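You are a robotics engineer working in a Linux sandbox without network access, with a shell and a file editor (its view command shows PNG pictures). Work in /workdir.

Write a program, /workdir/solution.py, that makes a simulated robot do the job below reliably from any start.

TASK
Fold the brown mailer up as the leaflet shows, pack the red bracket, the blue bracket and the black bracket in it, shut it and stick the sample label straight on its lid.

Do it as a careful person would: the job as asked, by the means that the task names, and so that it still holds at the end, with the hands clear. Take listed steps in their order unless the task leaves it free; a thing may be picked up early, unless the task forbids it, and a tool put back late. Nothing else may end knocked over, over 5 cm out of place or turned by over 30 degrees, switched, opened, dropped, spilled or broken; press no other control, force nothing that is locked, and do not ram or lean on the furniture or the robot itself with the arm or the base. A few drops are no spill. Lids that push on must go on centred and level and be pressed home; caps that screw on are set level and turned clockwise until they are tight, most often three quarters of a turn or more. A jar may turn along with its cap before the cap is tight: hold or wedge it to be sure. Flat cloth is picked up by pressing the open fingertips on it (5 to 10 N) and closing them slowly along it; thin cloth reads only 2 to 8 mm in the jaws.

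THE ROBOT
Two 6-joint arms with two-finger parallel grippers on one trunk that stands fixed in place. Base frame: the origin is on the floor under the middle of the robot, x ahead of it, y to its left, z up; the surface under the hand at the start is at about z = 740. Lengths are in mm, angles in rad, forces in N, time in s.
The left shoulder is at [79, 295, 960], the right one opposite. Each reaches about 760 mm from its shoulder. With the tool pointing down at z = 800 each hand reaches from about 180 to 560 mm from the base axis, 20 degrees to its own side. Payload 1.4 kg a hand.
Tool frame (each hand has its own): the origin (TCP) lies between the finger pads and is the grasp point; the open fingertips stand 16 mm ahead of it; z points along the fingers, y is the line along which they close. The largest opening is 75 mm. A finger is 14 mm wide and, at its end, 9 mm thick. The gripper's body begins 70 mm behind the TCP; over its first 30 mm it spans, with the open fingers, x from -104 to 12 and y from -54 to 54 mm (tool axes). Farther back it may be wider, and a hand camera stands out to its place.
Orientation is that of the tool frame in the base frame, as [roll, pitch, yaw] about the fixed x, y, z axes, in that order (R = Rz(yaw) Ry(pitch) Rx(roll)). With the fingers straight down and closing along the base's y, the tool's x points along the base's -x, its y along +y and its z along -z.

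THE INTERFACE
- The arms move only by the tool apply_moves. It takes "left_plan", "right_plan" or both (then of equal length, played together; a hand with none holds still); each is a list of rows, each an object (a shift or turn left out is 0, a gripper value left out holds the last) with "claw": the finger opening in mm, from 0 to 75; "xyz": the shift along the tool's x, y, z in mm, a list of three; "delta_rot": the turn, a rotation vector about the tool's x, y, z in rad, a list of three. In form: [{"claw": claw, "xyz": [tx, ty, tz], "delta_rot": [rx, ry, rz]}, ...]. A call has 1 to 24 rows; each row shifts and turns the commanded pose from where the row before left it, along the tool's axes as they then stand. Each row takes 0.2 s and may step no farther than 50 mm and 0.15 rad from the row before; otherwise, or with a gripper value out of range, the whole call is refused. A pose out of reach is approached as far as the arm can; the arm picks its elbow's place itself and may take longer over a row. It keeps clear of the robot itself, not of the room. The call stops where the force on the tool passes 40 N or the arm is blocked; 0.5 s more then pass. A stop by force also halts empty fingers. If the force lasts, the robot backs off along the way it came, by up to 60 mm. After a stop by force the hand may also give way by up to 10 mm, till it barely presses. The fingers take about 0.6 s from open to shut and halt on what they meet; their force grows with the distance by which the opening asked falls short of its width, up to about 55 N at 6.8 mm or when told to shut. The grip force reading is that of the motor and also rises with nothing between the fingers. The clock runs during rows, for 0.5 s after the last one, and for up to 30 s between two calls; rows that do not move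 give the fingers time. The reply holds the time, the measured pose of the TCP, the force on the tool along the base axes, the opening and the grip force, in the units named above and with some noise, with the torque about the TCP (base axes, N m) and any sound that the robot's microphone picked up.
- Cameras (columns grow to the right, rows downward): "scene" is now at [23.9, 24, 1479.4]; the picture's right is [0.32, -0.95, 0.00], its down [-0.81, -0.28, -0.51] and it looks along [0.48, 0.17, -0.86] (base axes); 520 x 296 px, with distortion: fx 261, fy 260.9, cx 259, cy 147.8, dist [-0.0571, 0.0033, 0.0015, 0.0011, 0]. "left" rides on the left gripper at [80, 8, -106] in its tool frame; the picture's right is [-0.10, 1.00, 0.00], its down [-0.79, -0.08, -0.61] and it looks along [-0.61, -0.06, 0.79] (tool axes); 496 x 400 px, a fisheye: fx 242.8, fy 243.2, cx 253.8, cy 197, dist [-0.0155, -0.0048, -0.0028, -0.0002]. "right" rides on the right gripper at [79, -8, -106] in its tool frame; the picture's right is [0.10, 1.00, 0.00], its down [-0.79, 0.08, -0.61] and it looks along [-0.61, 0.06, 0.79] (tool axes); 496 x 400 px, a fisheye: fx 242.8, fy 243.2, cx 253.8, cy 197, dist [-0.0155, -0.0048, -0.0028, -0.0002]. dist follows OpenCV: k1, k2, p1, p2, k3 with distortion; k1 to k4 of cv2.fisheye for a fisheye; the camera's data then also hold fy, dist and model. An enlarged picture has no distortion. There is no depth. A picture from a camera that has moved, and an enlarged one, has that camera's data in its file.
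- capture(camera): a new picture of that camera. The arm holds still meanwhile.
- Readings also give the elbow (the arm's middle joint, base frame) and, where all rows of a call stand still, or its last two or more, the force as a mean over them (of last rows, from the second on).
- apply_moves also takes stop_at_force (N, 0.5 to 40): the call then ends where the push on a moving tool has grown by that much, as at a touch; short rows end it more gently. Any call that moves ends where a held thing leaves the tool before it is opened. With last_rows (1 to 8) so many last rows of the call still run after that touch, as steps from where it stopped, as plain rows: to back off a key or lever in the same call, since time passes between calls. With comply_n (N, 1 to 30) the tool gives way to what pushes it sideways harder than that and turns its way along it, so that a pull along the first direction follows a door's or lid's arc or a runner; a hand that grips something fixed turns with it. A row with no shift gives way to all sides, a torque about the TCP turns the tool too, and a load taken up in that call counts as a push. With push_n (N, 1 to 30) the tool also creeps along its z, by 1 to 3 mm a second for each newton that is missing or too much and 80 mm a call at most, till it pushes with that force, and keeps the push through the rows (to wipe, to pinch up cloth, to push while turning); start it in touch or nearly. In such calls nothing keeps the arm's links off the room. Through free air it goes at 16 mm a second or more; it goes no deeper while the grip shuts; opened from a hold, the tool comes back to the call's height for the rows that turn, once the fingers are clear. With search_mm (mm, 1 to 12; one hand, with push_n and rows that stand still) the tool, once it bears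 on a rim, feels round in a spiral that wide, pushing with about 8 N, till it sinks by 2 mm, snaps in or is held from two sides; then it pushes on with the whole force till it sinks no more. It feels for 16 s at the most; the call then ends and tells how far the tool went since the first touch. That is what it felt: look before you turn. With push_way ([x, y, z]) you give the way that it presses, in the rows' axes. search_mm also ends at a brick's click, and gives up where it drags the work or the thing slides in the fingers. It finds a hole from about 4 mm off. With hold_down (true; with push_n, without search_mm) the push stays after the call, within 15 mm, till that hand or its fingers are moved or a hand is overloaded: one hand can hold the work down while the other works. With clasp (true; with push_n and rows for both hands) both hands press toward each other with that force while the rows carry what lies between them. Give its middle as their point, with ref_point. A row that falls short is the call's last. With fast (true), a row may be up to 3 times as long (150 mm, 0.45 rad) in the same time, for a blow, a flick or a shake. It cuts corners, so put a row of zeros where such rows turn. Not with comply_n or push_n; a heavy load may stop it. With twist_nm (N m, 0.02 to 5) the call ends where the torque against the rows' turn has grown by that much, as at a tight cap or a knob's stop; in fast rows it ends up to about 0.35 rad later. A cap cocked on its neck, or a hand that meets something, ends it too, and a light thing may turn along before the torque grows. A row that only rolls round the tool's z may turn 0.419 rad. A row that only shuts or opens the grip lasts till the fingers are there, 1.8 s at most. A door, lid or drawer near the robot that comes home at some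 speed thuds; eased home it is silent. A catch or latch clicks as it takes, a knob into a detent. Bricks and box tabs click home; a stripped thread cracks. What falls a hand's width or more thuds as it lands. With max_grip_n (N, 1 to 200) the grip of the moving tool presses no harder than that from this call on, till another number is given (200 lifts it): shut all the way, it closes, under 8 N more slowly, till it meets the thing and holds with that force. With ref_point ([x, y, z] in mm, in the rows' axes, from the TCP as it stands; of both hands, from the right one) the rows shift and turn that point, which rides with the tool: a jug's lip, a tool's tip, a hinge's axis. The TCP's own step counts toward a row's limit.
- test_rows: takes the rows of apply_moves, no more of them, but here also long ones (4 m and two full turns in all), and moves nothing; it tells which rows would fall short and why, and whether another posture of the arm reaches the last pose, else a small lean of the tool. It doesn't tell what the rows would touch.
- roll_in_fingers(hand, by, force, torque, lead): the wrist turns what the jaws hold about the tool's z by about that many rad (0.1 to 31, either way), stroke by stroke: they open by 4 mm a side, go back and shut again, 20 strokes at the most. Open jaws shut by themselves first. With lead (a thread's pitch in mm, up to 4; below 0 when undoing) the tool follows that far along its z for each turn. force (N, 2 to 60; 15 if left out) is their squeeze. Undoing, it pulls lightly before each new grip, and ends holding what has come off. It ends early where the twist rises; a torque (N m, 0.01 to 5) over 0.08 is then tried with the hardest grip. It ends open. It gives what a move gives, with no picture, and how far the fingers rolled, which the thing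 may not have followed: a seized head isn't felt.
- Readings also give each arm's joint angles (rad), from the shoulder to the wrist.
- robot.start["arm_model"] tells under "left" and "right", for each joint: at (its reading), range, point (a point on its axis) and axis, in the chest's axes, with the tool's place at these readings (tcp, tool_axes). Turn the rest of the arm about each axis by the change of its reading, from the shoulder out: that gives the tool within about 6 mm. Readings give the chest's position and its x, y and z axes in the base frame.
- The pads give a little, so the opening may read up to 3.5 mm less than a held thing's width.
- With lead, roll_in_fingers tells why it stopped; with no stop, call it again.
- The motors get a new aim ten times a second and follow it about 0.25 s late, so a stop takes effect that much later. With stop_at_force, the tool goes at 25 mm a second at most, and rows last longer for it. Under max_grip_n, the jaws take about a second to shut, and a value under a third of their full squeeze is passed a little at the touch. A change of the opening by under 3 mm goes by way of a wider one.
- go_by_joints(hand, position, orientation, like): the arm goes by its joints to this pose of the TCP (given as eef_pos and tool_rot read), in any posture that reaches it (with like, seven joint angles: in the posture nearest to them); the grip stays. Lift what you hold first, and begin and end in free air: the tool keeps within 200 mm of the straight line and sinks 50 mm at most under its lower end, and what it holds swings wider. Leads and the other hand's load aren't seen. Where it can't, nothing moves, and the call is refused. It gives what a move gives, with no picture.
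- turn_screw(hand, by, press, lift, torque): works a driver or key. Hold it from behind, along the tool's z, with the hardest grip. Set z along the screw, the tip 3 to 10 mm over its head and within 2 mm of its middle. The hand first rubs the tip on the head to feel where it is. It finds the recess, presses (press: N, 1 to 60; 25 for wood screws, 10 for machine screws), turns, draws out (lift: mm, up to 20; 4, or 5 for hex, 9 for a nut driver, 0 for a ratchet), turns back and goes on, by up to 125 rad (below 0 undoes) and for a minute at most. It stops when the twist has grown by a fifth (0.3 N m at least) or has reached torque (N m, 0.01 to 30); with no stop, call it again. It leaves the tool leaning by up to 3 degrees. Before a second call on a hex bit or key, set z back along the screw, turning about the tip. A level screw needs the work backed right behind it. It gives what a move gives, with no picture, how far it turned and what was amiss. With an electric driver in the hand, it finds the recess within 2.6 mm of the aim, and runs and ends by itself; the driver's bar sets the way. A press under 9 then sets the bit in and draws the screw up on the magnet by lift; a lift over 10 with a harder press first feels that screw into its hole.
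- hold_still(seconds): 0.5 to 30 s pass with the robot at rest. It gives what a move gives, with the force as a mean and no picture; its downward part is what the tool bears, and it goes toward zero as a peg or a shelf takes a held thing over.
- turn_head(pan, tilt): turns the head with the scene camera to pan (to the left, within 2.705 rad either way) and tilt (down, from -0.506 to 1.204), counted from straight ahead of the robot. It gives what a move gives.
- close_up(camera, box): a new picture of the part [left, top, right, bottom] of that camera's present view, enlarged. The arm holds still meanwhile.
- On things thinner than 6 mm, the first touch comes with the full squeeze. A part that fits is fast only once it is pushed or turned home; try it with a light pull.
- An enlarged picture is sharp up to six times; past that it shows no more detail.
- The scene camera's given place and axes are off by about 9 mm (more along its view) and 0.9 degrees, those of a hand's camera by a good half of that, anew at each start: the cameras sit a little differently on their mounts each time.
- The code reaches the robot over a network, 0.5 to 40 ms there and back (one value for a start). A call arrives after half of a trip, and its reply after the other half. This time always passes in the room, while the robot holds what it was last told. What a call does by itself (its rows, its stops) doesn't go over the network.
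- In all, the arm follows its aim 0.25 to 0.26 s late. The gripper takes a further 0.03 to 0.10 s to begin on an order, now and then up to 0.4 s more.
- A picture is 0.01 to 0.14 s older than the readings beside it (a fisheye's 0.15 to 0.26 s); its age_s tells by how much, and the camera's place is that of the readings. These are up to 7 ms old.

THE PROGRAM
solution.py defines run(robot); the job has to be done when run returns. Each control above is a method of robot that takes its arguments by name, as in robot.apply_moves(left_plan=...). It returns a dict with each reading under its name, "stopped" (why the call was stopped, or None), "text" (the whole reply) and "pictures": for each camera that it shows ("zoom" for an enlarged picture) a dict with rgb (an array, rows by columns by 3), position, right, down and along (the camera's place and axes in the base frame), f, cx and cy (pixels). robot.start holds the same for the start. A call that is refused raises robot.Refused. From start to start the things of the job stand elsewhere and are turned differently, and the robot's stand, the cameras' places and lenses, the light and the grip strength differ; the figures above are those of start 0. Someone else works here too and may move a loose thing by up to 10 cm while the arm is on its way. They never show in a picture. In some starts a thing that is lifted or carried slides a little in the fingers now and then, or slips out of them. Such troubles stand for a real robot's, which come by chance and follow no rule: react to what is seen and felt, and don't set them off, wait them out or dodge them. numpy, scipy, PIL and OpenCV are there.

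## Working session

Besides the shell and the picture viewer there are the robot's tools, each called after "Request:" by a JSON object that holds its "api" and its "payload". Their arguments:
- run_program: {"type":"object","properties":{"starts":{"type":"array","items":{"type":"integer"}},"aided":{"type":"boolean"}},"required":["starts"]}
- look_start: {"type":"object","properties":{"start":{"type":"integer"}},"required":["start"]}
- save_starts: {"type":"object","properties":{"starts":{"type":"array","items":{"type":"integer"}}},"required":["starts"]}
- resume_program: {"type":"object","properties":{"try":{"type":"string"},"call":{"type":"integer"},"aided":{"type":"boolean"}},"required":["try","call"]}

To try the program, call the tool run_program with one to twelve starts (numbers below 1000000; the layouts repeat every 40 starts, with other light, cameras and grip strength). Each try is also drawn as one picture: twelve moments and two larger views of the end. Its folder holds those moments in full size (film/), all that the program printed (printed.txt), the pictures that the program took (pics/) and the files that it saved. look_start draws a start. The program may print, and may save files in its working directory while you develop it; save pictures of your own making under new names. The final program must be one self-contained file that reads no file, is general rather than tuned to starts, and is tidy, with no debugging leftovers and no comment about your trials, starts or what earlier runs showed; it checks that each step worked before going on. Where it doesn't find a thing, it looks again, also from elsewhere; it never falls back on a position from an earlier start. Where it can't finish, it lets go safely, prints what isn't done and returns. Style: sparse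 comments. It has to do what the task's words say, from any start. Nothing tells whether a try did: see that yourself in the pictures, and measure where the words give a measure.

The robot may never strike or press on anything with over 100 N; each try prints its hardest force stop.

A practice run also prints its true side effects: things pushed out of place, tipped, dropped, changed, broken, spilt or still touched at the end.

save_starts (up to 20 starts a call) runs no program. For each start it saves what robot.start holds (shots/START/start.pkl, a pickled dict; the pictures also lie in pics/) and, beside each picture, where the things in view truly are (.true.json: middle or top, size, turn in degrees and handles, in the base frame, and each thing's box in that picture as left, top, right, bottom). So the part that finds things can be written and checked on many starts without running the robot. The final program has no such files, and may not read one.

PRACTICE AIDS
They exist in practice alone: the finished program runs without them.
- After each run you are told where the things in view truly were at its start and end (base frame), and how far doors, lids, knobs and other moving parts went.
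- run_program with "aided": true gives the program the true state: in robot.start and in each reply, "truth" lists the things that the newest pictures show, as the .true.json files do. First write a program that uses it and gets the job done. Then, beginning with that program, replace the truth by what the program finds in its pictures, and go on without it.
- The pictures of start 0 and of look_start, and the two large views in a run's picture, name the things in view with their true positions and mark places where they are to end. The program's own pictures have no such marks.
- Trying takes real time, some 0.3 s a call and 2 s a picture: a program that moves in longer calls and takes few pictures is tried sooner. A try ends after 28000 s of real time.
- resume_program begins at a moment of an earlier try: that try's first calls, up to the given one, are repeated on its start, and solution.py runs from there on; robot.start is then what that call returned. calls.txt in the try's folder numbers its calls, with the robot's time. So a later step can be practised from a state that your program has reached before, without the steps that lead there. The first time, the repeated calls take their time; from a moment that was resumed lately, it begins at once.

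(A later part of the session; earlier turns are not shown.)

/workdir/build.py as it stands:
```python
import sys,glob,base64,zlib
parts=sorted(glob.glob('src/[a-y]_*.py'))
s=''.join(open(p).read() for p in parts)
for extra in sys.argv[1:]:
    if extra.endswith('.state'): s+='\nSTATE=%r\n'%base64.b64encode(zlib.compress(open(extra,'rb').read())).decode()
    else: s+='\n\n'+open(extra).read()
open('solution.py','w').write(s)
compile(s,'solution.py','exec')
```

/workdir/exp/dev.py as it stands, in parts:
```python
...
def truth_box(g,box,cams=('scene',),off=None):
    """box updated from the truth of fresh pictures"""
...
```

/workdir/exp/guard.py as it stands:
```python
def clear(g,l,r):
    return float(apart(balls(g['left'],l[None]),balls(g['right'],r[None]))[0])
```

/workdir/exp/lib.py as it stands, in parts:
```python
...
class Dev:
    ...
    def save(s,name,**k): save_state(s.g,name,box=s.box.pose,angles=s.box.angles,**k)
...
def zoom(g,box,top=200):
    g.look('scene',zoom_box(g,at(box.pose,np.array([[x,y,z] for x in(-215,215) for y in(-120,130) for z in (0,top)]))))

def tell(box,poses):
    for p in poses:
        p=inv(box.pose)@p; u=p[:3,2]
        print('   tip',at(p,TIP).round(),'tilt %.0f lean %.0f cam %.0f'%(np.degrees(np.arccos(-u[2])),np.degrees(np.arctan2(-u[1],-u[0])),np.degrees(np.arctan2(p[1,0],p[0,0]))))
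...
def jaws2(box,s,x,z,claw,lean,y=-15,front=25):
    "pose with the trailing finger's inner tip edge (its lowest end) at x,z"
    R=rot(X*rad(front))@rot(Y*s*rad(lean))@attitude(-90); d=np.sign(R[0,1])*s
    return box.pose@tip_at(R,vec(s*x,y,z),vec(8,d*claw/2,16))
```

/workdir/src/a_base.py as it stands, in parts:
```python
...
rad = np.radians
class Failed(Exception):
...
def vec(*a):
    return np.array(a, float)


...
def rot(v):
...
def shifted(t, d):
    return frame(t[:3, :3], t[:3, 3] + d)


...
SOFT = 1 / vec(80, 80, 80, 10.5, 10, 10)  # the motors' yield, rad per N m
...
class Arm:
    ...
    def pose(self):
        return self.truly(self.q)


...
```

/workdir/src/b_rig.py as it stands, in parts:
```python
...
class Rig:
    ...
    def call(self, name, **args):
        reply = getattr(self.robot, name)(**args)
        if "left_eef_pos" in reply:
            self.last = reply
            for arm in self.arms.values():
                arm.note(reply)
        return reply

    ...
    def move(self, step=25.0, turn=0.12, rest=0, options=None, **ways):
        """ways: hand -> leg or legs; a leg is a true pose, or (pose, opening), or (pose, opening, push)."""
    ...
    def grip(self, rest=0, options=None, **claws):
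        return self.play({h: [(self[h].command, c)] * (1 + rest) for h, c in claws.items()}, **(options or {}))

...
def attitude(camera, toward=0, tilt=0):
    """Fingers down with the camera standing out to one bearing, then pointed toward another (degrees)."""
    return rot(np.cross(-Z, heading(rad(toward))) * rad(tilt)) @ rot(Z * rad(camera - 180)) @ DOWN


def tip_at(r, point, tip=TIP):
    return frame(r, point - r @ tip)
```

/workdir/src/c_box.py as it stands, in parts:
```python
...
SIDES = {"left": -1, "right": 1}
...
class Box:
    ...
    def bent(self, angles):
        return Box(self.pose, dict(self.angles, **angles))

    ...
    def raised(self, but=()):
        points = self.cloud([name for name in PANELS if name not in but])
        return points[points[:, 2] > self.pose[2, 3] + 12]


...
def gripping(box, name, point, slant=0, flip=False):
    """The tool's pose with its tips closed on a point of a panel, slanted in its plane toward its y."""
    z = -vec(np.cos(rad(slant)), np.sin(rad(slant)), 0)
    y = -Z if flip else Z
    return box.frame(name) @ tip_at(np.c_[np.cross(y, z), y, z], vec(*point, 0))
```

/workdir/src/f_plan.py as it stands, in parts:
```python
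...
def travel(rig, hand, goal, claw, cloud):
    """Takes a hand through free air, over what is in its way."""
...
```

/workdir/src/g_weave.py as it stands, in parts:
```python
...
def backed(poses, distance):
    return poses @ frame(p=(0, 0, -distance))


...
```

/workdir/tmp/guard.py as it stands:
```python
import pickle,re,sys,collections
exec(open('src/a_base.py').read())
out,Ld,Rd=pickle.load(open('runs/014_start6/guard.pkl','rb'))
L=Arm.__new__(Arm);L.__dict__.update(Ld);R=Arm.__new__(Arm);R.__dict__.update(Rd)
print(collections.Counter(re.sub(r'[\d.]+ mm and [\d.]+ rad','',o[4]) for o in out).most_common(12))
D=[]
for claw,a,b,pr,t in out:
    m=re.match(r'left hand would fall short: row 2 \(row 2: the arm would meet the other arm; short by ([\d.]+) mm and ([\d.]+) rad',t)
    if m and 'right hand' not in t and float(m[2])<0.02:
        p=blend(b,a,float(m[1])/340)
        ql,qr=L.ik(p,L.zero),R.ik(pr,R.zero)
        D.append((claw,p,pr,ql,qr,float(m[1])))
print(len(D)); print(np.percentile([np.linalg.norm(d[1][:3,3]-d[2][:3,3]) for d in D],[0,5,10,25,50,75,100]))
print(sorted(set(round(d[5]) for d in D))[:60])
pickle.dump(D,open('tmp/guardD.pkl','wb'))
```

View /workdir/runs/068_start6/film.png

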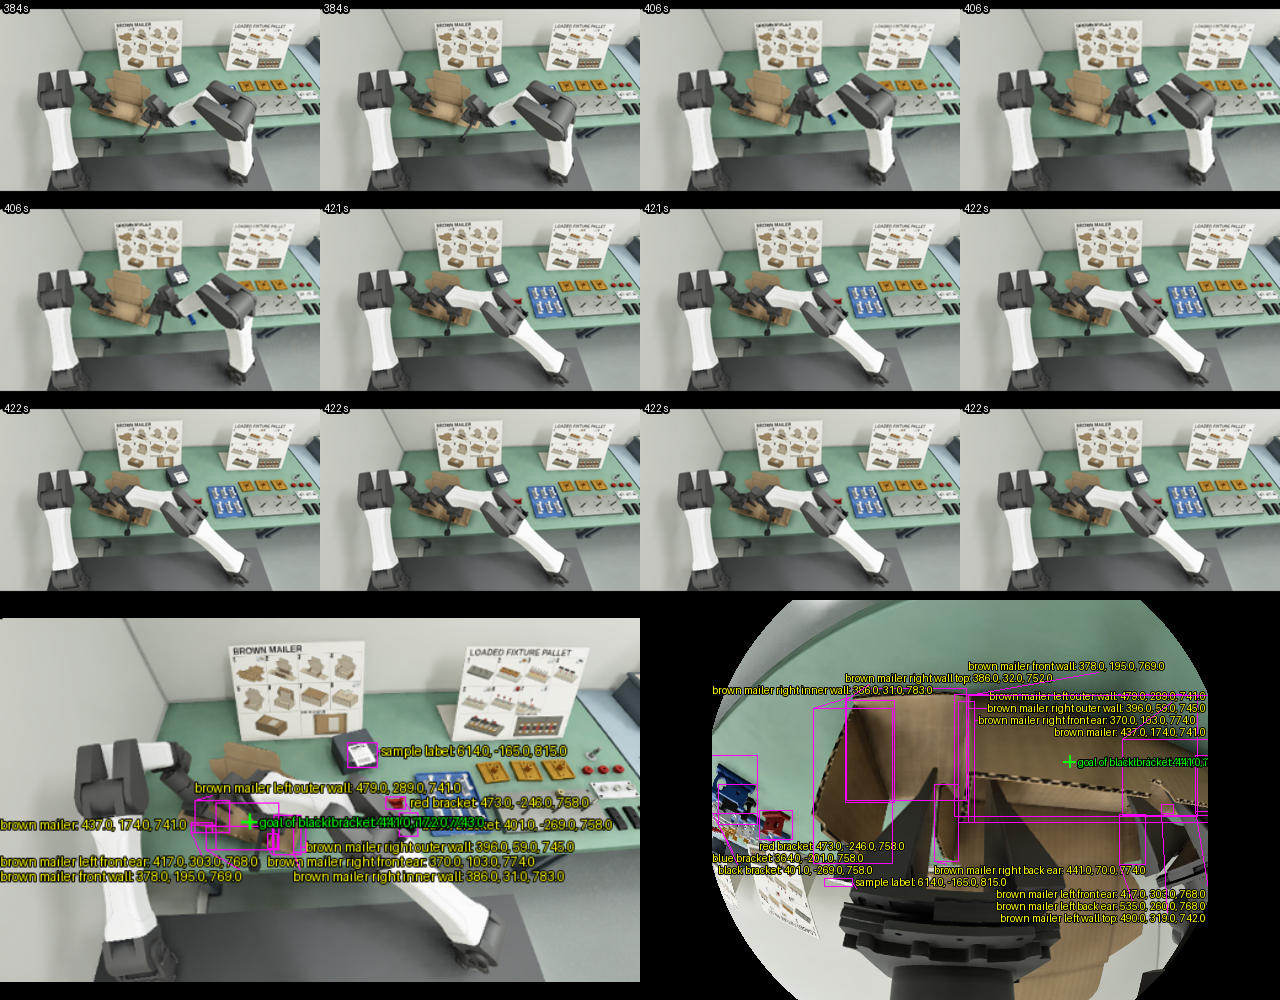

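```bash
cd /workdir && cat >> exp/lib.py <<'EOF'
def jaws3(box,s,x,z,claw,lean,y=-15,front=25):
    "pose with the leading finger's outer tip edge (its lowest end) at x,z"
    R=rot(X*rad(front))@rot(Y*s*rad(lean))@attitude(-90); d=np.sign(R[0,1])*-s
    return box.pose@tip_at(R,vec(s*x,y,z),vec(8,d*(claw/2+9),16))
def sidest(d,tag,side,p=None):
    g=d.g; d.box=b=truth_box(g,d.box,(side,)); a=b.angles; A=g[side]
    print(' %-8s#%d o%.0f t%.0f i%.0f ears %.0f %.0f walls %.0f %.0f w%.0f g%.0f'%(tag,g.ncalls,a[side+' outer'],a[side+' top'],a[side+' inner'],a[side+' front ear'],a[side+' back ear'],a['front'],a['back'],A.width,g.last[side+'_grip_force']),'' if p is None else ((A.pose[:3,3]-p[:3,3])@b.pose[:3,:3]).round())
EOF
cat > exp/e32.py <<'EOF'
def run(robot):
    d=Dev(robot); g=d.g; side='right'; s=SIDES[side]; A=g[side]; box=d.box; inward=-s*box.pose[:3,0]
    way=[(223,0,0,3,25,0,2),(213,0,0,3,25,3,2),(211,16,0,3,25,3.5,0),(206,31,0,3,25,3,0),(199,46,0,6,25,3,0),(190,58,0,12,25,2.5,0),(179,68,0,18,25,2.5,0),(166,77,0,22,25,2.5,0),
         (148,86,0,22,25,2.5,0),(125,93,0,22,25,2.5,0),(102,95,0,22,25,2.5,0),(78,93,0,22,25,2.5,0),(58,86,0,20,25,2.5,1),(46,76,0,20,25,2,2),
         (44,76,25,20,25,2,2),(40,74,48,22,25,2,2),(38,62,48,20,25,1,3)]
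    P=[jaws3(box,s,x,z,c,l,-10,fr) for x,z,c,l,fr,f,fz in way]
    cloud=box.raised()
    travel(g,side,shifted(P[0],Z*20),0,cloud)
    for k,(p,w) in enumerate(zip(P,way)):
        if g.move(step=5,turn=0.07,rest=1,**{side:(p,w[2],inward*w[5]-Z*w[6])}): return
        if k>3: sidest(d,'%d,%d'%w[:2],side,p)
    d.save('over')
EOF
python3 build.py exp/dev.py runs/063_start6/ears.state exp/guard.py exp/lib.py exp/e32.py
```

```text
(no output)
```

Request:
{"api": "resume_program", "payload": {"try": "063_start6", "call": 304, "aided": true}}

```text
start 6: the program ran to its end; ended at 413 s after 31 calls; force stops 0; side effects: sample box is still touched; sample box left side is still touched; picture: runs/069_start6/film.png
truly, at the start (base frame, mm): brown mailer middle [451.0, 53.0, 741.0], turned -86.0 degrees; red bracket middle [473.0, -246.0, 758.0], turned -1.0 degrees; brown mailer inside top [455.0, 53.0, 743.0], turned -86.0 degrees; blue bracket middle [364.0, -201.0, 758.0], turned 106.0 degrees; black bracket middle [401.0, -269.0, 758.0], turned -48.0 degrees; sample label middle [614.0, -165.0, 815.0], turned -74.0 degrees; brown mailer front wall middle [367.0, 46.0, 741.0], turned to 0.0 degrees (shut 90.0, open 0.0); brown mailer right front ear middle [376.0, -68.0, 741.0], turned to -0.0 degrees (shut 90.0, open 0.0); brown mailer right inner wall middle [466.0, -134.0, 741.0], turned to 0.0 degrees (shut 90.0, open 0.0); brown mailer left front ear middle [359.0, 161.0, 741.0], turned to -0.0 degrees (shut 90.0, open 0.0); pallet bracket middle [420.0, -373.0, 762.0], turned -93.0 degrees; brown mailer right wall top middle [463.0, -102.0, 741.0], turned to 0.0 degrees (shut 90.0, open 0.0); brown mailer right outer wall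 middle [461.0, -70.0, 741.0], turned to -0.0 degrees (shut 90.0, open 0.0); pallet bracket middle [420.0, -427.0, 762.0], turned -90.0 degrees; brown mailer left outer wall middle [442.0, 175.0, 741.0], turned to -0.0 degrees (shut 90.0, open 0.0); pallet bracket middle [520.0, -373.0, 762.0], turned -88.0 degrees
truly, at the end (base frame, mm): brown mailer middle [437.0, 174.0, 741.0], turned -110.0 degrees; red bracket middle [473.0, -246.0, 758.0], turned -1.0 degrees; brown mailer inside top [441.0, 172.0, 743.0], turned -110.0 degrees; blue bracket middle [364.0, -201.0, 758.0], turned 106.0 degrees; black bracket middle [401.0, -269.0, 758.0], turned -48.0 degrees; sample label middle [614.0, -165.0, 815.0], turned -74.0 degrees; brown mailer right front ear middle [371.0, 104.0, 774.0], turned to 93.5 degrees (shut 90.0, open 0.0); brown mailer left outer wall middle [479.0, 289.0, 741.0], turned to 0.0 degrees (shut 90.0, open 0.0); brown mailer right back ear middle [443.0, 69.0, 775.0], turned to 75.4 degrees (shut 90.0, open 0.0); brown mailer left front ear middle [417.0, 303.0, 768.0], turned to -0.8 degrees (shut 90.0, open 0.0); brown mailer right outer wall middle [396.0, 58.0, 742.0], turned to 0.1 degrees (shut 90.0, open 0.0); brown mailer left back ear middle [536.0, 260.0, 768.0], turned to -0.6 degrees (shut 90.0, open 0.0); brown mailer left wall top middle [490.0, 319.0, 742.0], turned to 0.9 degrees (shut 90.0, open 0.0); brown mailer front wall middle [378.0, 195.0, 769.0], turned to 76.8 degrees (shut 90.0, open 0.0); brown mailer right wall top middle [385.0, 28.0, 742.0], turned to 12.0 degrees (shut 90.0, open 0.0); brown mailer back wall middle [498.0, 152.0, 770.0], turned to 74.5 degrees (shut 90.0, open 0.0)
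truly, parts that move: brown mailer front wall turns from 90 (shut) to 0 (open) degrees: 0 at the start, 0 to 76.8 on the way, 76.8 at the end; brown mailer right front ear turns from 90 (shut) to 0 (open) degrees: -0 at the start, -0 to 93.5 on the way, 93.5 at the end; brown mailer right inner wall turns from 90 (shut) to 0 (open) degrees: 0 at the start, -1.6 to 14.6 on the way, -1.6 at the end; brown mailer left front ear turns from 90 (shut) to 0 (open) degrees: -0 at the start, -0.8 to -0 on the way, -0.8 at the end; brown mailer right wall top turns from 90 (shut) to 0 (open) degrees: 0 at the start, 0 to 31.2 on the way, 12 at the end; brown mailer right outer wall turns from 90 (shut) to 0 (open) degrees: -0 at the start, -0 to 15 on the way, 0.1 at the end; brown mailer left outer wall turns from 90 (shut) to 0 (open) degrees: -0 at the start, -0 to -0 on the way, 0 at the end; brown mailer left back ear turns from 90 (shut) to 0 (open) degrees: -0.6 at the start, -0.6 to -0.6 on the way, -0.6 at the end
 199,46  #311 o12 t11 i10 ears 93 75 walls 77 74 w0 g42 [ 1. -0. -1.]
 190,58  #313 o15 t14 i13 ears 93 75 walls 77 74 w0 g42 [ 4. -1. -2.]
 179,68  #315 o14 t31 i15 ears 93 75 walls 77 74 w0 g41 [ 0. -0.  1.]
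 166,77  #317 o14 t12 i-2 ears 94 75 walls 77 74 w0 g42 [-15.   1.  10.]
 148,86  #319 o14 t12 i-2 ears 94 75 walls 77 74 w0 g42 [-17.   0.  11.]
 125,93  #321 o0 t12 i-2 ears 94 75 walls 77 74 w0 g41 [-17.  -1.  10.]
 102,95  #323 o0 t12 i-2 ears 94 75 walls 77 74 w0 g41 [-16.  -0.  11.]
 78,93   #325 o0 t12 i-2 ears 94 75 walls 77 74 w0 g42 [-17.   0.  11.]
 58,86   #327 o0 t12 i-2 ears 94 75 walls 77 74 w0 g42 [-13.  -2.   5.]
 46,76   #329 o0 t12 i-2 ears 94 75 walls 77 74 w0 g42 [-4. -3. -4.]
 44,76   #331 o0 t12 i-2 ears 94 75 walls 77 74 w25 g0 [-4. -3. -5.]
 40,74   #333 o0 t12 i-2 ears 94 75 walls 77 74 w48 g0 [-4. -4. -6.]
 38,62   #335 o0 t12 i-2 ears 94 75 walls 77 74 w48 g0 [  5.  -4. -11.]
STATE over call 335
```

```bash
cd /workdir && cat > exp/e33.py <<'EOF'
def run(robot):
    d=Dev(robot); g=d.g; side='right'; s=SIDES[side]; A=g[side]; box=d.box; inward=-s*box.pose[:3,0]
    def follow(way,fn,look=(),y=-10):
        for k,w in enumerate(way):
            p=fn(box,s,*w[:4],y,w[4])
            if g.move(step=5,turn=0.07,rest=1,**{side:(p,w[2],inward*w[5]-Z*w[6])}): raise Failed('stop')
            if k in look: sidest(d,'%d,%d'%w[:2],side,p)
    way=[(223,0,0,0,15,0,3),(213,0,0,0,15,4,3),(211,16,0,0,15,4.5,0),(205,31,0,0,15,4.5,0),(194,44,0,0,15,4,0),(178,53,0,0,15,4,0),(160,55,0,0,15,4,0),(140,46,0,0,15,4,1),(125,34,0,0,15,3,3),(118,22,0,0,15,1,5)]
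    travel(g,side,shifted(jaws3(box,s,*way[0][:4],-10,15),Z*20),0,box.raised())
    follow(way,jaws3,(3,4,5,6,7,9))
    g.call('hold_still',seconds=5)
    g.move(step=10,**{side:[(jaws3(box,s,135,50,0,0,-10,15),0,0*Z),jaws3(box,s,175,80,0,0,-10,15)]}); sidest(d,'free',side)
    d.save('curl')
    def held(o,phi):
        b=box.bent({side+' outer':o,side+' top':phi-o-10,side+' inner':10})
        opts=[gripping(b,side+' inner',(30,-10*s),-20*s,f) for f in (0,1)]
        return min(opts,key=lambda p:p[:3,0]@box.pose[:3,1])
    tell(box,[held(5,85),held(60,105)])
    g.move(step=15,**{side:[(backed(held(5,85),50),45),held(5,85)]},rest=1); g.grip(rest=1,**{side:0}); sidest(d,'grip',side)
    for o,phi in ((20,88),(40,95),(60,105),(72,110)):
        print(round(clear(g,g['left'].pose,held(o,phi))),end='')
        g.move(step=5,turn=0.07,rest=1,**{side:(held(o,phi),0,3*(Z*np.cos(rad(o))+inward*np.sin(rad(o))))}); sidest(d,'lift',side,held(o,phi))
    g.call('hold_still',seconds=6)
    g.move(step=8,**{side:(held(40,95),0,0*Z)}); g.grip(**{side:40}); g.move(**{side:backed(A.aim,45)}); sidest(d,'free',side); d.save('raised')
EOF
python3 build.py exp/dev.py runs/063_start6/ears.state exp/guard.py exp/lib.py exp/e33.py
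```

```text
(no output)
```

Request:
{"api": "resume_program", "payload": {"try": "063_start6", "call": 304, "aided": true}}

```text
start 6: the program crashed; ended at 418 s after 27 calls; force stops 0; side effects: sample box is still touched; sample box right inner is still touched; sample box left side is still touched; picture: runs/070_start6/film.png
truly, at the start (base frame, mm): brown mailer middle [451.0, 53.0, 741.0], turned -86.0 degrees; red bracket middle [473.0, -246.0, 758.0], turned -1.0 degrees; brown mailer inside top [455.0, 53.0, 743.0], turned -86.0 degrees; blue bracket middle [364.0, -201.0, 758.0], turned 106.0 degrees; black bracket middle [401.0, -269.0, 758.0], turned -48.0 degrees; sample label middle [614.0, -165.0, 815.0], turned -74.0 degrees; brown mailer front wall middle [367.0, 46.0, 741.0], turned to 0.0 degrees (shut 90.0, open 0.0); brown mailer right front ear middle [376.0, -68.0, 741.0], turned to -0.0 degrees (shut 90.0, open 0.0); brown mailer right inner wall middle [466.0, -134.0, 741.0], turned to 0.0 degrees (shut 90.0, open 0.0); brown mailer left front ear middle [359.0, 161.0, 741.0], turned to -0.0 degrees (shut 90.0, open 0.0); pallet bracket middle [420.0, -373.0, 762.0], turned -93.0 degrees; brown mailer right wall top middle [463.0, -102.0, 741.0], turned to 0.0 degrees (shut 90.0, open 0.0); brown mailer right outer wall middle [461.0, -70.0, 741.0], turned to -0.0 degrees (shut 90.0, open 0.0); pallet bracket middle [420.0, -427.0, 762.0], turned -90.0 degrees; brown mailer left outer wall middle [442.0, 175.0, 741.0], turned to -0.0 degrees (shut 90.0, open 0.0); pallet bracket middle [520.0, -373.0, 762.0], turned -88.0 degrees
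truly, at the end (base frame, mm): brown mailer middle [437.0, 174.0, 743.0], turned -110.0 degrees; red bracket middle [473.0, -246.0, 758.0], turned -1.0 degrees; brown mailer inside top [441.0, 172.0, 744.0], turned -110.0 degrees; blue bracket middle [364.0, -201.0, 758.0], turned 106.0 degrees; black bracket middle [401.0, -269.0, 758.0], turned -48.0 degrees; sample label middle [614.0, -165.0, 815.0], turned -74.0 degrees; brown mailer right inner wall middle [391.0, 45.0, 814.0], turned to -0.3 degrees (shut 90.0, open 0.0); brown mailer right wall top middle [390.0, 42.0, 782.0], turned to 59.6 degrees (shut 90.0, open 0.0); brown mailer left outer wall middle [479.0, 289.0, 742.0], turned to 1.3 degrees (shut 90.0, open 0.0); brown mailer left front ear middle [417.0, 303.0, 768.0], turned to -0.8 degrees (shut 90.0, open 0.0); brown mailer right outer wall middle [398.0, 64.0, 762.0], turned to 34.9 degrees (shut 90.0, open 0.0); brown mailer right front ear middle [371.0, 104.0, 777.0], turned to 93.5 degrees (shut 90.0, open 0.0); brown mailer left back ear middle [537.0, 261.0, 768.0], turned to -0.6 degrees (shut 90.0, open 0.0); brown mailer left wall top middle [490.0, 319.0, 742.0], turned to 0.9 degrees (shut 90.0, open 0.0); brown mailer right back ear middle [443.0, 70.0, 778.0], turned to 75.5 degrees (shut 90.0, open 0.0); brown mailer front wall middle [378.0, 195.0, 771.0], turned to 76.8 degrees (shut 90.0, open 0.0)
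truly, parts that move: brown mailer front wall turns from 90 (shut) to 0 (open) degrees: 0 at the start, 0 to 76.8 on the way, 76.8 at the end; brown mailer right front ear turns from 90 (shut) to 0 (open) degrees: -0 at the start, -0 to 95 on the way, 93.5 at the end; brown mailer right inner wall turns from 90 (shut) to 0 (open) degrees: 0 at the start, -0.3 to 16.5 on the way, -0.3 at the end; brown mailer left front ear turns from 90 (shut) to 0 (open) degrees: -0 at the start, -0.8 to -0 on the way, -0.8 at the end; brown mailer right wall top turns from 90 (shut) to 0 (open) degrees: 0 at the start, 0 to 148.8 on the way, 59.6 at the end; brown mailer right outer wall turns from 90 (shut) to 0 (open) degrees: -0 at the start, -0 to 34.9 on the way, 34.9 at the end; brown mailer left outer wall turns from 90 (shut) to 0 (open) degrees: -0 at the start, -0 to 1.3 on the way, 1.3 at the end; brown mailer left back ear turns from 90 (shut) to 0 (open) degrees: -0.6 at the start, -0.6 to -0.6 on the way, -0.6 at the end
 205,31  #310 o8 t8 i8 ears 93 75 walls 77 74 w0 g41 [-1. -1.  0.]
 194,44  #312 o9 t14 i13 ears 93 75 walls 77 74 w0 g42 [ 4. -2.  0.]
 178,53  #314 o4 t56 i16 ears 93 75 walls 77 74 w0 g42 [-11.  -1.   8.]
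 160,55  #316 o6 t84 i15 ears 94 75 walls 77 74 w0 g41 [-22.   0.   7.]
 140,46  #318 o5 t110 i14 ears 94 75 walls 77 74 w0 g42 [-24.   1.   6.]
 118,22  #321 o-0 t149 i12 ears 95 95 walls 77 74 w0 g41 [-13.   1.  -2.]
 free    #324 o1 t87 i5 ears 95 76 walls 77 74 w0 g42 
STATE curl call 324
   tip [156. -10.  43.] tilt 21 lean -77 cam -92
   tip [114. -10.  87.] tilt 25 lean -125 cam -85
 grip    #327 o-0 t81 i4 ears 94 76 walls 77 74 w2 g55 
110 lift    #329 o15 t71 i2 ears 94 76 walls 77 74 w2 g54 [-1. -2.  2.]
84 lift    #331 o35 t60 i-0 ears 94 76 walls 77 74 w2 g54 [-1. -2.  2.]
Traceback (most recent call last):
  File "solution.py", line 1147, in run
    print(round(clear(g,g['left'].pose,held(o,phi))),end='')
          ~~~~~^^^^^^^^^^^^^^^^^^^^^^^^^^^^^^^^^^^^^
ValueError: cannot convert float NaN to integer
```

```bash
cd /workdir && cat > exp/e34.py <<'EOF'
def run(robot):
    d=Dev(robot); g=d.g; side='right'; s=SIDES[side]; A=g[side]; box=d.box; inward=-s*box.pose[:3,0]
    def follow(way,fn,look=(),y=-10):
        for k,w in enumerate(way):
            p=fn(box,s,*w[:4],y,w[4])
            if g.move(step=5,turn=0.07,rest=1,**{side:(p,w[2],inward*w[5]-Z*w[6])}): raise Failed('stop')
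            if k in look: sidest(d,'%d,%d'%w[:2],side,p)
    def held(o,phi):
        b=box.bent({side+' outer':o,side+' top':phi-o-10,side+' inner':10})
        opts=[gripping(b,side+' inner',(30,-10*s),-20*s,f) for f in (0,1)]
        return min(opts,key=lambda p:p[:3,0]@box.pose[:3,1])
    g.move(step=15,**{side:[(backed(held(5,85),50),45),held(5,85)]},rest=1); g.grip(rest=1,**{side:0})
    for o,phi in ((20,85),(40,85),(55,85)):
        g.move(step=5,turn=0.07,rest=1,**{side:(held(o,phi),0,2*(Z*np.cos(rad(o))+inward*np.sin(rad(o))))})
    sidest(d,'lift',side,held(o,phi))
    g.call('hold_still',seconds=6)
    g.move(step=8,**{side:(held(35,85),0,0*Z)}); g.grip(**{side:40}); g.move(**{side:backed(A.aim,45)}); sidest(d,'free',side); d.save('raised')
    way=[(215,30,50,45,12,0,0),(175,24,50,45,12,0,0),(150,25,50,45,12,1,0),(130,30,50,45,12,1,0),(112,37,50,45,12,1.5,0),(97,43,50,45,15,2,0),(96,44,50,32,18,2,0),(96,44,50,20,22,2,1),(96,40,46,8,25,2,1),(96,28,34,3,25,2,1),(96,22,20,3,25,2,1)]
    g.move(step=15,**{side:[(shifted(jaws2(box,s,*way[0][:4],-10,12),Z*70),50)]})
    follow(way,jaws2,range(1,20))
    d.save('hooked')
    g.grip(rest=2,**{side:0}); sidest(d,'clamp',side); d.save('clamp')
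    g.grip(rest=2,**{side:30}); sidest(d,'open',side)
EOF
python3 build.py exp/dev.py runs/070_start6/curl.state exp/guard.py exp/lib.py exp/e34.py
```

```text
(no output)
```

Request:
{"api": "resume_program", "payload": {"try": "070_start6", "call": 324, "aided": true}}

```text
start 6: the program ran to its end; ended at 459 s after 37 calls; force stops 0; side effects: sample box is still touched; sample box right side is still touched; sample box right inner is still touched; sample box left side is still touched; picture: runs/071_start6/film.png
truly, at the start (base frame, mm): brown mailer middle [451.0, 53.0, 741.0], turned -86.0 degrees; red bracket middle [473.0, -246.0, 758.0], turned -1.0 degrees; brown mailer inside top [455.0, 53.0, 743.0], turned -86.0 degrees; blue bracket middle [364.0, -201.0, 758.0], turned 106.0 degrees; black bracket middle [401.0, -269.0, 758.0], turned -48.0 degrees; sample label middle [614.0, -165.0, 815.0], turned -74.0 degrees; brown mailer front wall middle [367.0, 46.0, 741.0], turned to 0.0 degrees (shut 90.0, open 0.0); brown mailer right front ear middle [376.0, -68.0, 741.0], turned to -0.0 degrees (shut 90.0, open 0.0); brown mailer right inner wall middle [466.0, -134.0, 741.0], turned to 0.0 degrees (shut 90.0, open 0.0); brown mailer left front ear middle [359.0, 161.0, 741.0], turned to -0.0 degrees (shut 90.0, open 0.0); pallet bracket middle [420.0, -373.0, 762.0], turned -93.0 degrees; brown mailer right wall top middle [463.0, -102.0, 741.0], turned to 0.0 degrees (shut 90.0, open 0.0); brown mailer right outer wall middle [461.0, -70.0, 741.0], turned to -0.0 degrees (shut 90.0, open 0.0); pallet bracket middle [420.0, -427.0, 762.0], turned -90.0 degrees; brown mailer left outer wall middle [442.0, 175.0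, 741.0], turned to -0.0 degrees (shut 90.0, open 0.0); pallet bracket middle [520.0, -373.0, 762.0], turned -88.0 degrees
truly, at the end (base frame, mm): brown mailer middle [439.0, 178.0, 741.0], turned -109.0 degrees; red bracket middle [473.0, -246.0, 758.0], turned -1.0 degrees; brown mailer inside top [443.0, 176.0, 743.0], turned -109.0 degrees; blue bracket middle [364.0, -201.0, 758.0], turned 106.0 degrees; black bracket middle [401.0, -269.0, 758.0], turned -48.0 degrees; sample label middle [614.0, -165.0, 815.0], turned -74.0 degrees; brown mailer right wall top middle [408.0, 89.0, 802.0], turned to 39.3 degrees (shut 90.0, open 0.0); brown mailer right inner wall middle [415.0, 111.0, 785.0], turned to 97.1 degrees (shut 90.0, open 0.0); brown mailer right outer wall middle [408.0, 88.0, 771.0], turned to 87.8 degrees (shut 90.0, open 0.0); brown mailer right front ear middle [376.0, 105.0, 772.0], turned to 90.7 degrees (shut 90.0, open 0.0); brown mailer right back ear middle [445.0, 80.0, 774.0], turned to 88.9 degrees (shut 90.0, open 0.0); brown mailer left outer wall middle [480.0, 293.0, 741.0], turned to 0.0 degrees (shut 90.0, open 0.0); brown mailer left front ear middle [420.0, 306.0, 769.0], turned to -0.8 degrees (shut 90.0, open 0.0); brown mailer left back ear middle [536.0, 265.0, 768.0], turned to -0.6 degrees (shut 90.0, open 0.0); brown mailer left wall top middle [490.0, 324.0, 742.0], turned to 0.8 degrees (shut 90.0, open 0.0); brown mailer front wall middle [382.0, 198.0, 770.0], turned to 82.0 degrees (shut 90.0, open 0.0)
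truly, parts that move: brown mailer front wall turns from 90 (shut) to 0 (open) degrees: 0 at the start, 0 to 82.6 on the way, 82 at the end; brown mailer right front ear turns from 90 (shut) to 0 (open) degrees: -0 at the start, -0 to 129.1 on the way, 90.7 at the end; brown mailer right inner wall turns from 90 (shut) to 0 (open) degrees: 0 at the start, -2 to 132 on the way, 97.1 at the end; brown mailer left front ear turns from 90 (shut) to 0 (open) degrees: -0 at the start, -0.8 to -0 on the way, -0.8 at the end; brown mailer right wall top turns from 90 (shut) to 0 (open) degrees: 0 at the start, -6.2 to 148.8 on the way, 39.3 at the end; brown mailer right outer wall turns from 90 (shut) to 0 (open) degrees: -0 at the start, -0 to 94.1 on the way, 87.8 at the end; brown mailer left outer wall turns from 90 (shut) to 0 (open) degrees: -0 at the start, -0 to 1.4 on the way, 0 at the end; brown mailer left back ear turns from 90 (shut) to 0 (open) degrees: -0.6 at the start, -0.6 to -0.6 on the way, -0.6 at the end
 lift    #330 o40 t48 i-2 ears 94 76 walls 77 74 w2 g54 [ 6. -2. -2.]
 free    #335 o40 t69 i2 ears 94 76 walls 77 74 w40 g0 
STATE raised call 335
 175,24  #339 o20 t88 i4 ears 94 76 walls 77 74 w50 g0 [-1. -0.  0.]
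 150,25  #341 o27 t105 i5 ears 94 76 walls 77 74 w50 g0 [-4.  1.  3.]
 130,30  #343 o23 t114 i6 ears 94 78 walls 77 74 w51 g3 [14.  1. -8.]
 112,37  #345 o26 t114 i6 ears 94 85 walls 77 74 w51 g3 [ 28.  -0. -13.]
 97,43   #347 o70 t89 i4 ears 94 85 walls 77 74 w50 g2 [ 6.  1. -4.]
 96,44   #349 o81 t86 i4 ears 100 106 walls 77 75 w50 g0 [ 0.  1. -1.]
 96,44   #351 o88 t83 i6 ears 115 121 walls 79 75 w50 g0 [-4. -1.  3.]
 96,40   #353 o94 t78 i14 ears 124 130 walls 82 75 w47 g5 [-9. -2. 11.]
 96,28   #355 o94 t56 i45 ears 129 127 walls 82 75 w37 g15 [-11.  -3.  23.]
 96,22   #357 o93 t-6 i119 ears 113 106 walls 82 75 w25 g30 [-11.  -3.  30.]
STATE hooked call 357
 clamp   #359 o90 t7 i132 ears 91 90 walls 83 75 w13 g54 
STATE clamp call 359
 open    #361 o88 t39 i97 ears 91 89 walls 82 75 w30 g1
```

```bash
cd /workdir && cat > exp/e35.py <<'EOF'
def run(robot):
    d=Dev(robot); g=d.g; side='right'; s=SIDES[side]; A=g[side]; box=d.box; inward=-s*box.pose[:3,0]
    def follow(way,fn,look=(),y=-10):
        for k,w in enumerate(way):
            p=fn(box,s,*w[:4],y,w[4])
            if g.move(step=5,turn=0.07,rest=1,**{side:(p,w[2],inward*w[5]-Z*w[6])}): raise Failed('stop')
            if k in look: sidest(d,'%d,%d'%w[:2],side,p)
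    follow([(96,48,40,3,25,1,0),(96,35,46,3,25,1,1),(96,22,40,3,25,1,2),(96,14,30,3,25,1,2),(96,10,20,3,25,1,2),(96,10,12,3,25,0,1)],jaws2,range(9))
    g.grip(rest=2,**{side:0}); sidest(d,'clamp',side); d.save('clamp2')
    g.grip(rest=2,**{side:30}); sidest(d,'open',side); zoom(g,d.box)
EOF
python3 build.py exp/dev.py runs/071_start6/clamp.state exp/guard.py exp/lib.py exp/e35.py
```

```text
(no output)
```

Request:
{"api": "resume_program", "payload": {"try": "071_start6", "call": 359, "aided": true}}

```text
start 6: the program crashed; ended at 466 s after 9 calls; force stops 0; side effects: sample box right side is still touched; sample box right inner is still touched; picture: runs/072_start6/film.png
truly, at the start (base frame, mm): brown mailer middle [451.0, 53.0, 741.0], turned -86.0 degrees; red bracket middle [473.0, -246.0, 758.0], turned -1.0 degrees; brown mailer inside top [455.0, 53.0, 743.0], turned -86.0 degrees; blue bracket middle [364.0, -201.0, 758.0], turned 106.0 degrees; black bracket middle [401.0, -269.0, 758.0], turned -48.0 degrees; sample label middle [614.0, -165.0, 815.0], turned -74.0 degrees; brown mailer front wall middle [367.0, 46.0, 741.0], turned to 0.0 degrees (shut 90.0, open 0.0); brown mailer right front ear middle [376.0, -68.0, 741.0], turned to -0.0 degrees (shut 90.0, open 0.0); brown mailer right inner wall middle [466.0, -134.0, 741.0], turned to 0.0 degrees (shut 90.0, open 0.0); brown mailer left front ear middle [359.0, 161.0, 741.0], turned to -0.0 degrees (shut 90.0, open 0.0); pallet bracket middle [420.0, -373.0, 762.0], turned -93.0 degrees; brown mailer right wall top middle [463.0, -102.0, 741.0], turned to 0.0 degrees (shut 90.0, open 0.0); brown mailer right outer wall middle [461.0, -70.0, 741.0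], turned to -0.0 degrees (shut 90.0, open 0.0); pallet bracket middle [420.0, -427.0, 762.0], turned -90.0 degrees; brown mailer left outer wall middle [442.0, 175.0, 741.0], turned to -0.0 degrees (shut 90.0, open 0.0); pallet bracket middle [520.0, -373.0, 762.0], turned -88.0 degrees
truly, at the end (base frame, mm): brown mailer middle [439.0, 176.0, 742.0], turned -109.0 degrees; red bracket middle [473.0, -246.0, 758.0], turned -1.0 degrees; brown mailer inside top [443.0, 175.0, 744.0], turned -109.0 degrees; blue bracket middle [364.0, -201.0, 758.0], turned 106.0 degrees; black bracket middle [401.0, -269.0, 758.0], turned -48.0 degrees; sample label middle [614.0, -165.0, 815.0], turned -74.0 degrees; brown mailer right inner wall middle [412.0, 101.0, 778.0], turned to 120.3 degrees (shut 90.0, open 0.0); brown mailer right outer wall middle [408.0, 88.0, 772.0], turned to 90.0 degrees (shut 90.0, open 0.0); brown mailer right front ear middle [376.0, 103.0, 774.0], turned to 89.7 degrees (shut 90.0, open 0.0); brown mailer right wall top middle [409.0, 91.0, 803.0], turned to 42.4 degrees (shut 90.0, open 0.0); brown mailer right back ear middle [445.0, 79.0, 775.0], turned to 89.5 degrees (shut 90.0, open 0.0); brown mailer left outer wall middle [479.0, 292.0, 742.0], turned to 0.4 degrees (shut 90.0, open 0.0); brown mailer left front ear middle [420.0, 305.0, 769.0], turned to -0.8 degrees (shut 90.0, open 0.0); brown mailer left back ear middle [536.0, 264.0, 768.0], turned to -0.6 degrees (shut 90.0, open 0.0); brown mailer front wall middle [382.0, 196.0, 771.0], turned to 81.9 degrees (shut 90.0, open 0.0); brown mailer left wall top middle [490.0, 322.0, 742.0], turned to 0.8 degrees (shut 90.0, open 0.0)
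truly, parts that move: brown mailer front wall turns from 90 (shut) to 0 (open) degrees: 0 at the start, 0 to 82.6 on the way, 81.9 at the end; brown mailer right front ear turns from 90 (shut) to 0 (open) degrees: -0 at the start, -0 to 129.1 on the way, 89.7 at the end; brown mailer right inner wall turns from 90 (shut) to 0 (open) degrees: 0 at the start, -2 to 132 on the way, 120.3 at the end; brown mailer left front ear turns from 90 (shut) to 0 (open) degrees: -0 at the start, -0.8 to -0 on the way, -0.8 at the end; brown mailer right wall top turns from 90 (shut) to 0 (open) degrees: 0 at the start, -6.2 to 113.9 on the way, 42.4 at the end; brown mailer right outer wall turns from 90 (shut) to 0 (open) degrees: -0 at the start, -0 to 94.1 on the way, 90 at the end; brown mailer left outer wall turns from 90 (shut) to 0 (open) degrees: -0 at the start, -0 to 1.4 on the way, 0.4 at the end; brown mailer left back ear turns from 90 (shut) to 0 (open) degrees: -0.6 at the start, -0.6 to -0.6 on the way, -0.6 at the end
 96,48   #361 o87 t39 i84 ears 90 89 walls 82 75 w40 g1 [ 1. -2. -4.]
 96,35   #363 o89 t42 i83 ears 90 89 walls 82 75 w46 g1 [-0. -1.  2.]
 96,22   #365 o89 t47 i103 ears 90 89 walls 82 75 w35 g6 [ 2. -3. -6.]
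 96,14   #367 o89 t46 i110 ears 90 89 walls 82 75 w29 g4 [-1. -0.  1.]
  [368] stopped in row 3 (right hand): the held thing left the tool; the commanded pose is now the measured one ['stopped in row 3 (right hand): the held thing left the tool; the commanded pose is now the measured one']
Traceback (most recent call last):
  File "solution.py", line 1134, in run
    follow([(96,48,40,3,25,1,0),(96,35,46,3,25,1,1),(96,22,40,3,25,1,2),(96,14,30,3,25,1,2),(96,10,20,3,25,1,2),(96,10,12,3,25,0,1)],jaws2,range(9))
    ~~~~~~^^^^^^^^^^^^^^^^^^^^^^^^^^^^^^^^^^^^^^^^^^^^^^^^^^^^^^^^^^^^^^^^^^^^^^^^^^^^^^^^^^^^^^^^^^^^^^^^^^^^^^^^^^^^^^^^^^^^^^^^^^^^^^^^^^^^^^^^^^
  File "solution.py", line 1132, in follow
    if g.move(step=5,turn=0.07,rest=1,**{side:(p,w[2],inward*w[5]-Z*w[6])}): raise Failed('stop')
                                                                             ^^^^^^^^^^^^^^^^^^^^
<run_path>.Failed: stop
```

```bash
cd /workdir && cat >> exp/lib.py <<'EOF'
def follow(d,side,way,fn,look=(),y=-10):
    g=d.g; s=SIDES[side]; box=d.box; inward=-s*box.pose[:3,0]
    for k,w in enumerate(way):
        p=fn(box,s,*w[:4],y,w[4])
        for n in range(3):
            why=g.move(step=5,turn=0.07,rest=1,**{side:(p,w[2],inward*w[5]-Z*w[6])})
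            if not why: break
            if 'left the tool' not in why: raise Failed('stop')
        if k in look: sidest(d,'%d,%d'%w[:2],side,p)
EOF
cat > exp/e35.py <<'EOF'
def run(robot):
    d=Dev(robot); g=d.g; side='right'; s=SIDES[side]; A=g[side]; box=d.box; inward=-s*box.pose[:3,0]
    follow(d,side,[(96,48,40,3,25,1,0),(96,35,46,3,25,1,1),(96,22,40,3,25,1,2),(96,14,30,3,25,1,2),(96,14,20,3,25,1,2),(96,14,12,3,25,0,1)],jaws2,(4,5))
    g.grip(rest=2,**{side:0}); sidest(d,'clamp',side); d.save('clamp2')
    follow(d,side,[(96,8,0,3,25,0,15)],jaws2,(0,))
    g.grip(rest=2,**{side:30}); sidest(d,'open',side); zoom(g,d.box)
EOF
python3 build.py exp/dev.py runs/071_start6/clamp.state exp/guard.py exp/lib.py exp/e35.py
```

```text
(no output)
```

Request:
{"api": "resume_program", "payload": {"try": "071_start6", "call": 359, "aided": true}}

```text
start 6: the program ran to its end; ended at 471 s after 15 calls; force stops 1, the hardest at 40 N; side effects: sample box right side is still touched; sample box right inner is still touched; picture: runs/073_start6/film.png
truly, at the start (base frame, mm): brown mailer middle [451.0, 53.0, 741.0], turned -86.0 degrees; red bracket middle [473.0, -246.0, 758.0], turned -1.0 degrees; brown mailer inside top [455.0, 53.0, 743.0], turned -86.0 degrees; blue bracket middle [364.0, -201.0, 758.0], turned 106.0 degrees; black bracket middle [401.0, -269.0, 758.0], turned -48.0 degrees; sample label middle [614.0, -165.0, 815.0], turned -74.0 degrees; brown mailer front wall middle [367.0, 46.0, 741.0], turned to 0.0 degrees (shut 90.0, open 0.0); brown mailer right front ear middle [376.0, -68.0, 741.0], turned to -0.0 degrees (shut 90.0, open 0.0); brown mailer right inner wall middle [466.0, -134.0, 741.0], turned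 to 0.0 degrees (shut 90.0, open 0.0); brown mailer left front ear middle [359.0, 161.0, 741.0], turned to -0.0 degrees (shut 90.0, open 0.0); pallet bracket middle [420.0, -373.0, 762.0], turned -93.0 degrees; brown mailer right wall top middle [463.0, -102.0, 741.0], turned to 0.0 degrees (shut 90.0, open 0.0); brown mailer right outer wall middle [461.0, -70.0, 741.0], turned to -0.0 degrees (shut 90.0, open 0.0); pallet bracket middle [420.0, -427.0, 762.0], turned -90.0 degrees; brown mailer left outer wall middle [442.0, 175.0, 741.0], turned to -0.0 degrees (shut 90.0, open 0.0); pallet bracket middle [520.0, -373.0, 762.0], turned -88.0 degrees
truly, at the end (base frame, mm): brown mailer middle [435.0, 166.0, 742.0], turned -107.0 degrees; red bracket middle [473.0, -246.0, 758.0], turned -1.0 degrees; brown mailer inside top [439.0, 165.0, 743.0], turned -107.0 degrees; blue bracket middle [364.0, -201.0, 758.0], turned 106.0 degrees; black bracket middle [401.0, -269.0, 758.0], turned -48.0 degrees; sample label middle [614.0, -165.0, 815.0], turned -74.0 degrees; brown mailer right outer wall middle [408.0, 76.0, 771.0], turned to 89.0 degrees (shut 90.0, open 0.0); brown mailer right inner wall middle [412.0, 92.0, 778.0], turned to 106.8 degrees (shut 90.0, open 0.0); brown mailer right front ear middle [374.0, 91.0, 772.0], turned to 89.5 degrees (shut 90.0, open 0.0); brown mailer right wall top middle [408.0, 79.0, 802.0], turned to 50.4 degrees (shut 90.0, open 0.0); brown mailer left outer wall middle [471.0, 283.0, 742.0], turned to -0.0 degrees (shut 90.0, open 0.0); brown mailer right back ear middle [443.0, 69.0, 773.0], turned to 89.3 degrees (shut 90.0, open 0.0); brown mailer left front ear middle [411.0, 294.0, 769.0], turned to -0.8 degrees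 (shut 90.0, open 0.0); brown mailer left back ear middle [528.0, 258.0, 769.0], turned to -0.6 degrees (shut 90.0, open 0.0); brown mailer left wall top middle [481.0, 314.0, 742.0], turned to 0.8 degrees (shut 90.0, open 0.0); brown mailer front wall middle [377.0, 184.0, 770.0], turned to 81.9 degrees (shut 90.0, open 0.0)
truly, parts that move: brown mailer front wall turns from 90 (shut) to 0 (open) degrees: 0 at the start, 0 to 82.6 on the way, 81.9 at the end; brown mailer right front ear turns from 90 (shut) to 0 (open) degrees: -0 at the start, -0 to 90.7 on the way, 89.5 at the end; brown mailer right inner wall turns from 90 (shut) to 0 (open) degrees: 0 at the start, 0 to 132 on the way, 106.8 at the end; brown mailer left front ear turns from 90 (shut) to 0 (open) degrees: -0 at the start, -0.8 to -0 on the way, -0.8 at the end; brown mailer right wall top turns from 90 (shut) to 0 (open) degrees: 0 at the start, 0 to 54.2 on the way, 50.4 at the end; brown mailer right outer wall turns from 90 (shut) to 0 (open) degrees: -0 at the start, -0 to 90.5 on the way, 89 at the end; brown mailer left outer wall turns from 90 (shut) to 0 (open) degrees: -0 at the start, -0 to -0 on the way, -0 at the end; brown mailer right back ear turns from 90 (shut) to 0 (open) degrees: 90 at the start, 88.9 to 90 on the way, 89.3 at the end
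 96,14   #365 o90 t48 i115 ears 90 89 walls 82 75 w21 g15 [-3. -2.  2.]
 96,14   #367 o90 t50 i122 ears 90 90 walls 82 75 w14 g11 [-2. -0.  2.]
 clamp   #369 o90 t54 i123 ears 90 90 walls 82 75 w10 g49 
STATE clamp2 call 369
 96,8    #371 o90 t54 i122 ears 90 90 walls 82 75 w10 g52 [-3. -3.  3.]
  [372] stopped in row 1 (right hand): the force on the tool passed its limit at 40 N (the readings are from after the stop); the commanded pose is now the measured one ['stopped in row 1 (right hand): the force on the tool passed its limit at 40 N (the readings are from after the stop); the commanded pose is now the measured one']
 open    #373 o89 t50 i107 ears 90 89 walls 82 81 w30 g0
```

```bash
cd /workdir
ls tmp/*.png | head -30
```

```text
tmp/lay0.png
tmp/lay1.png
tmp/m.png
tmp/m2.png
tmp/rect.png
```

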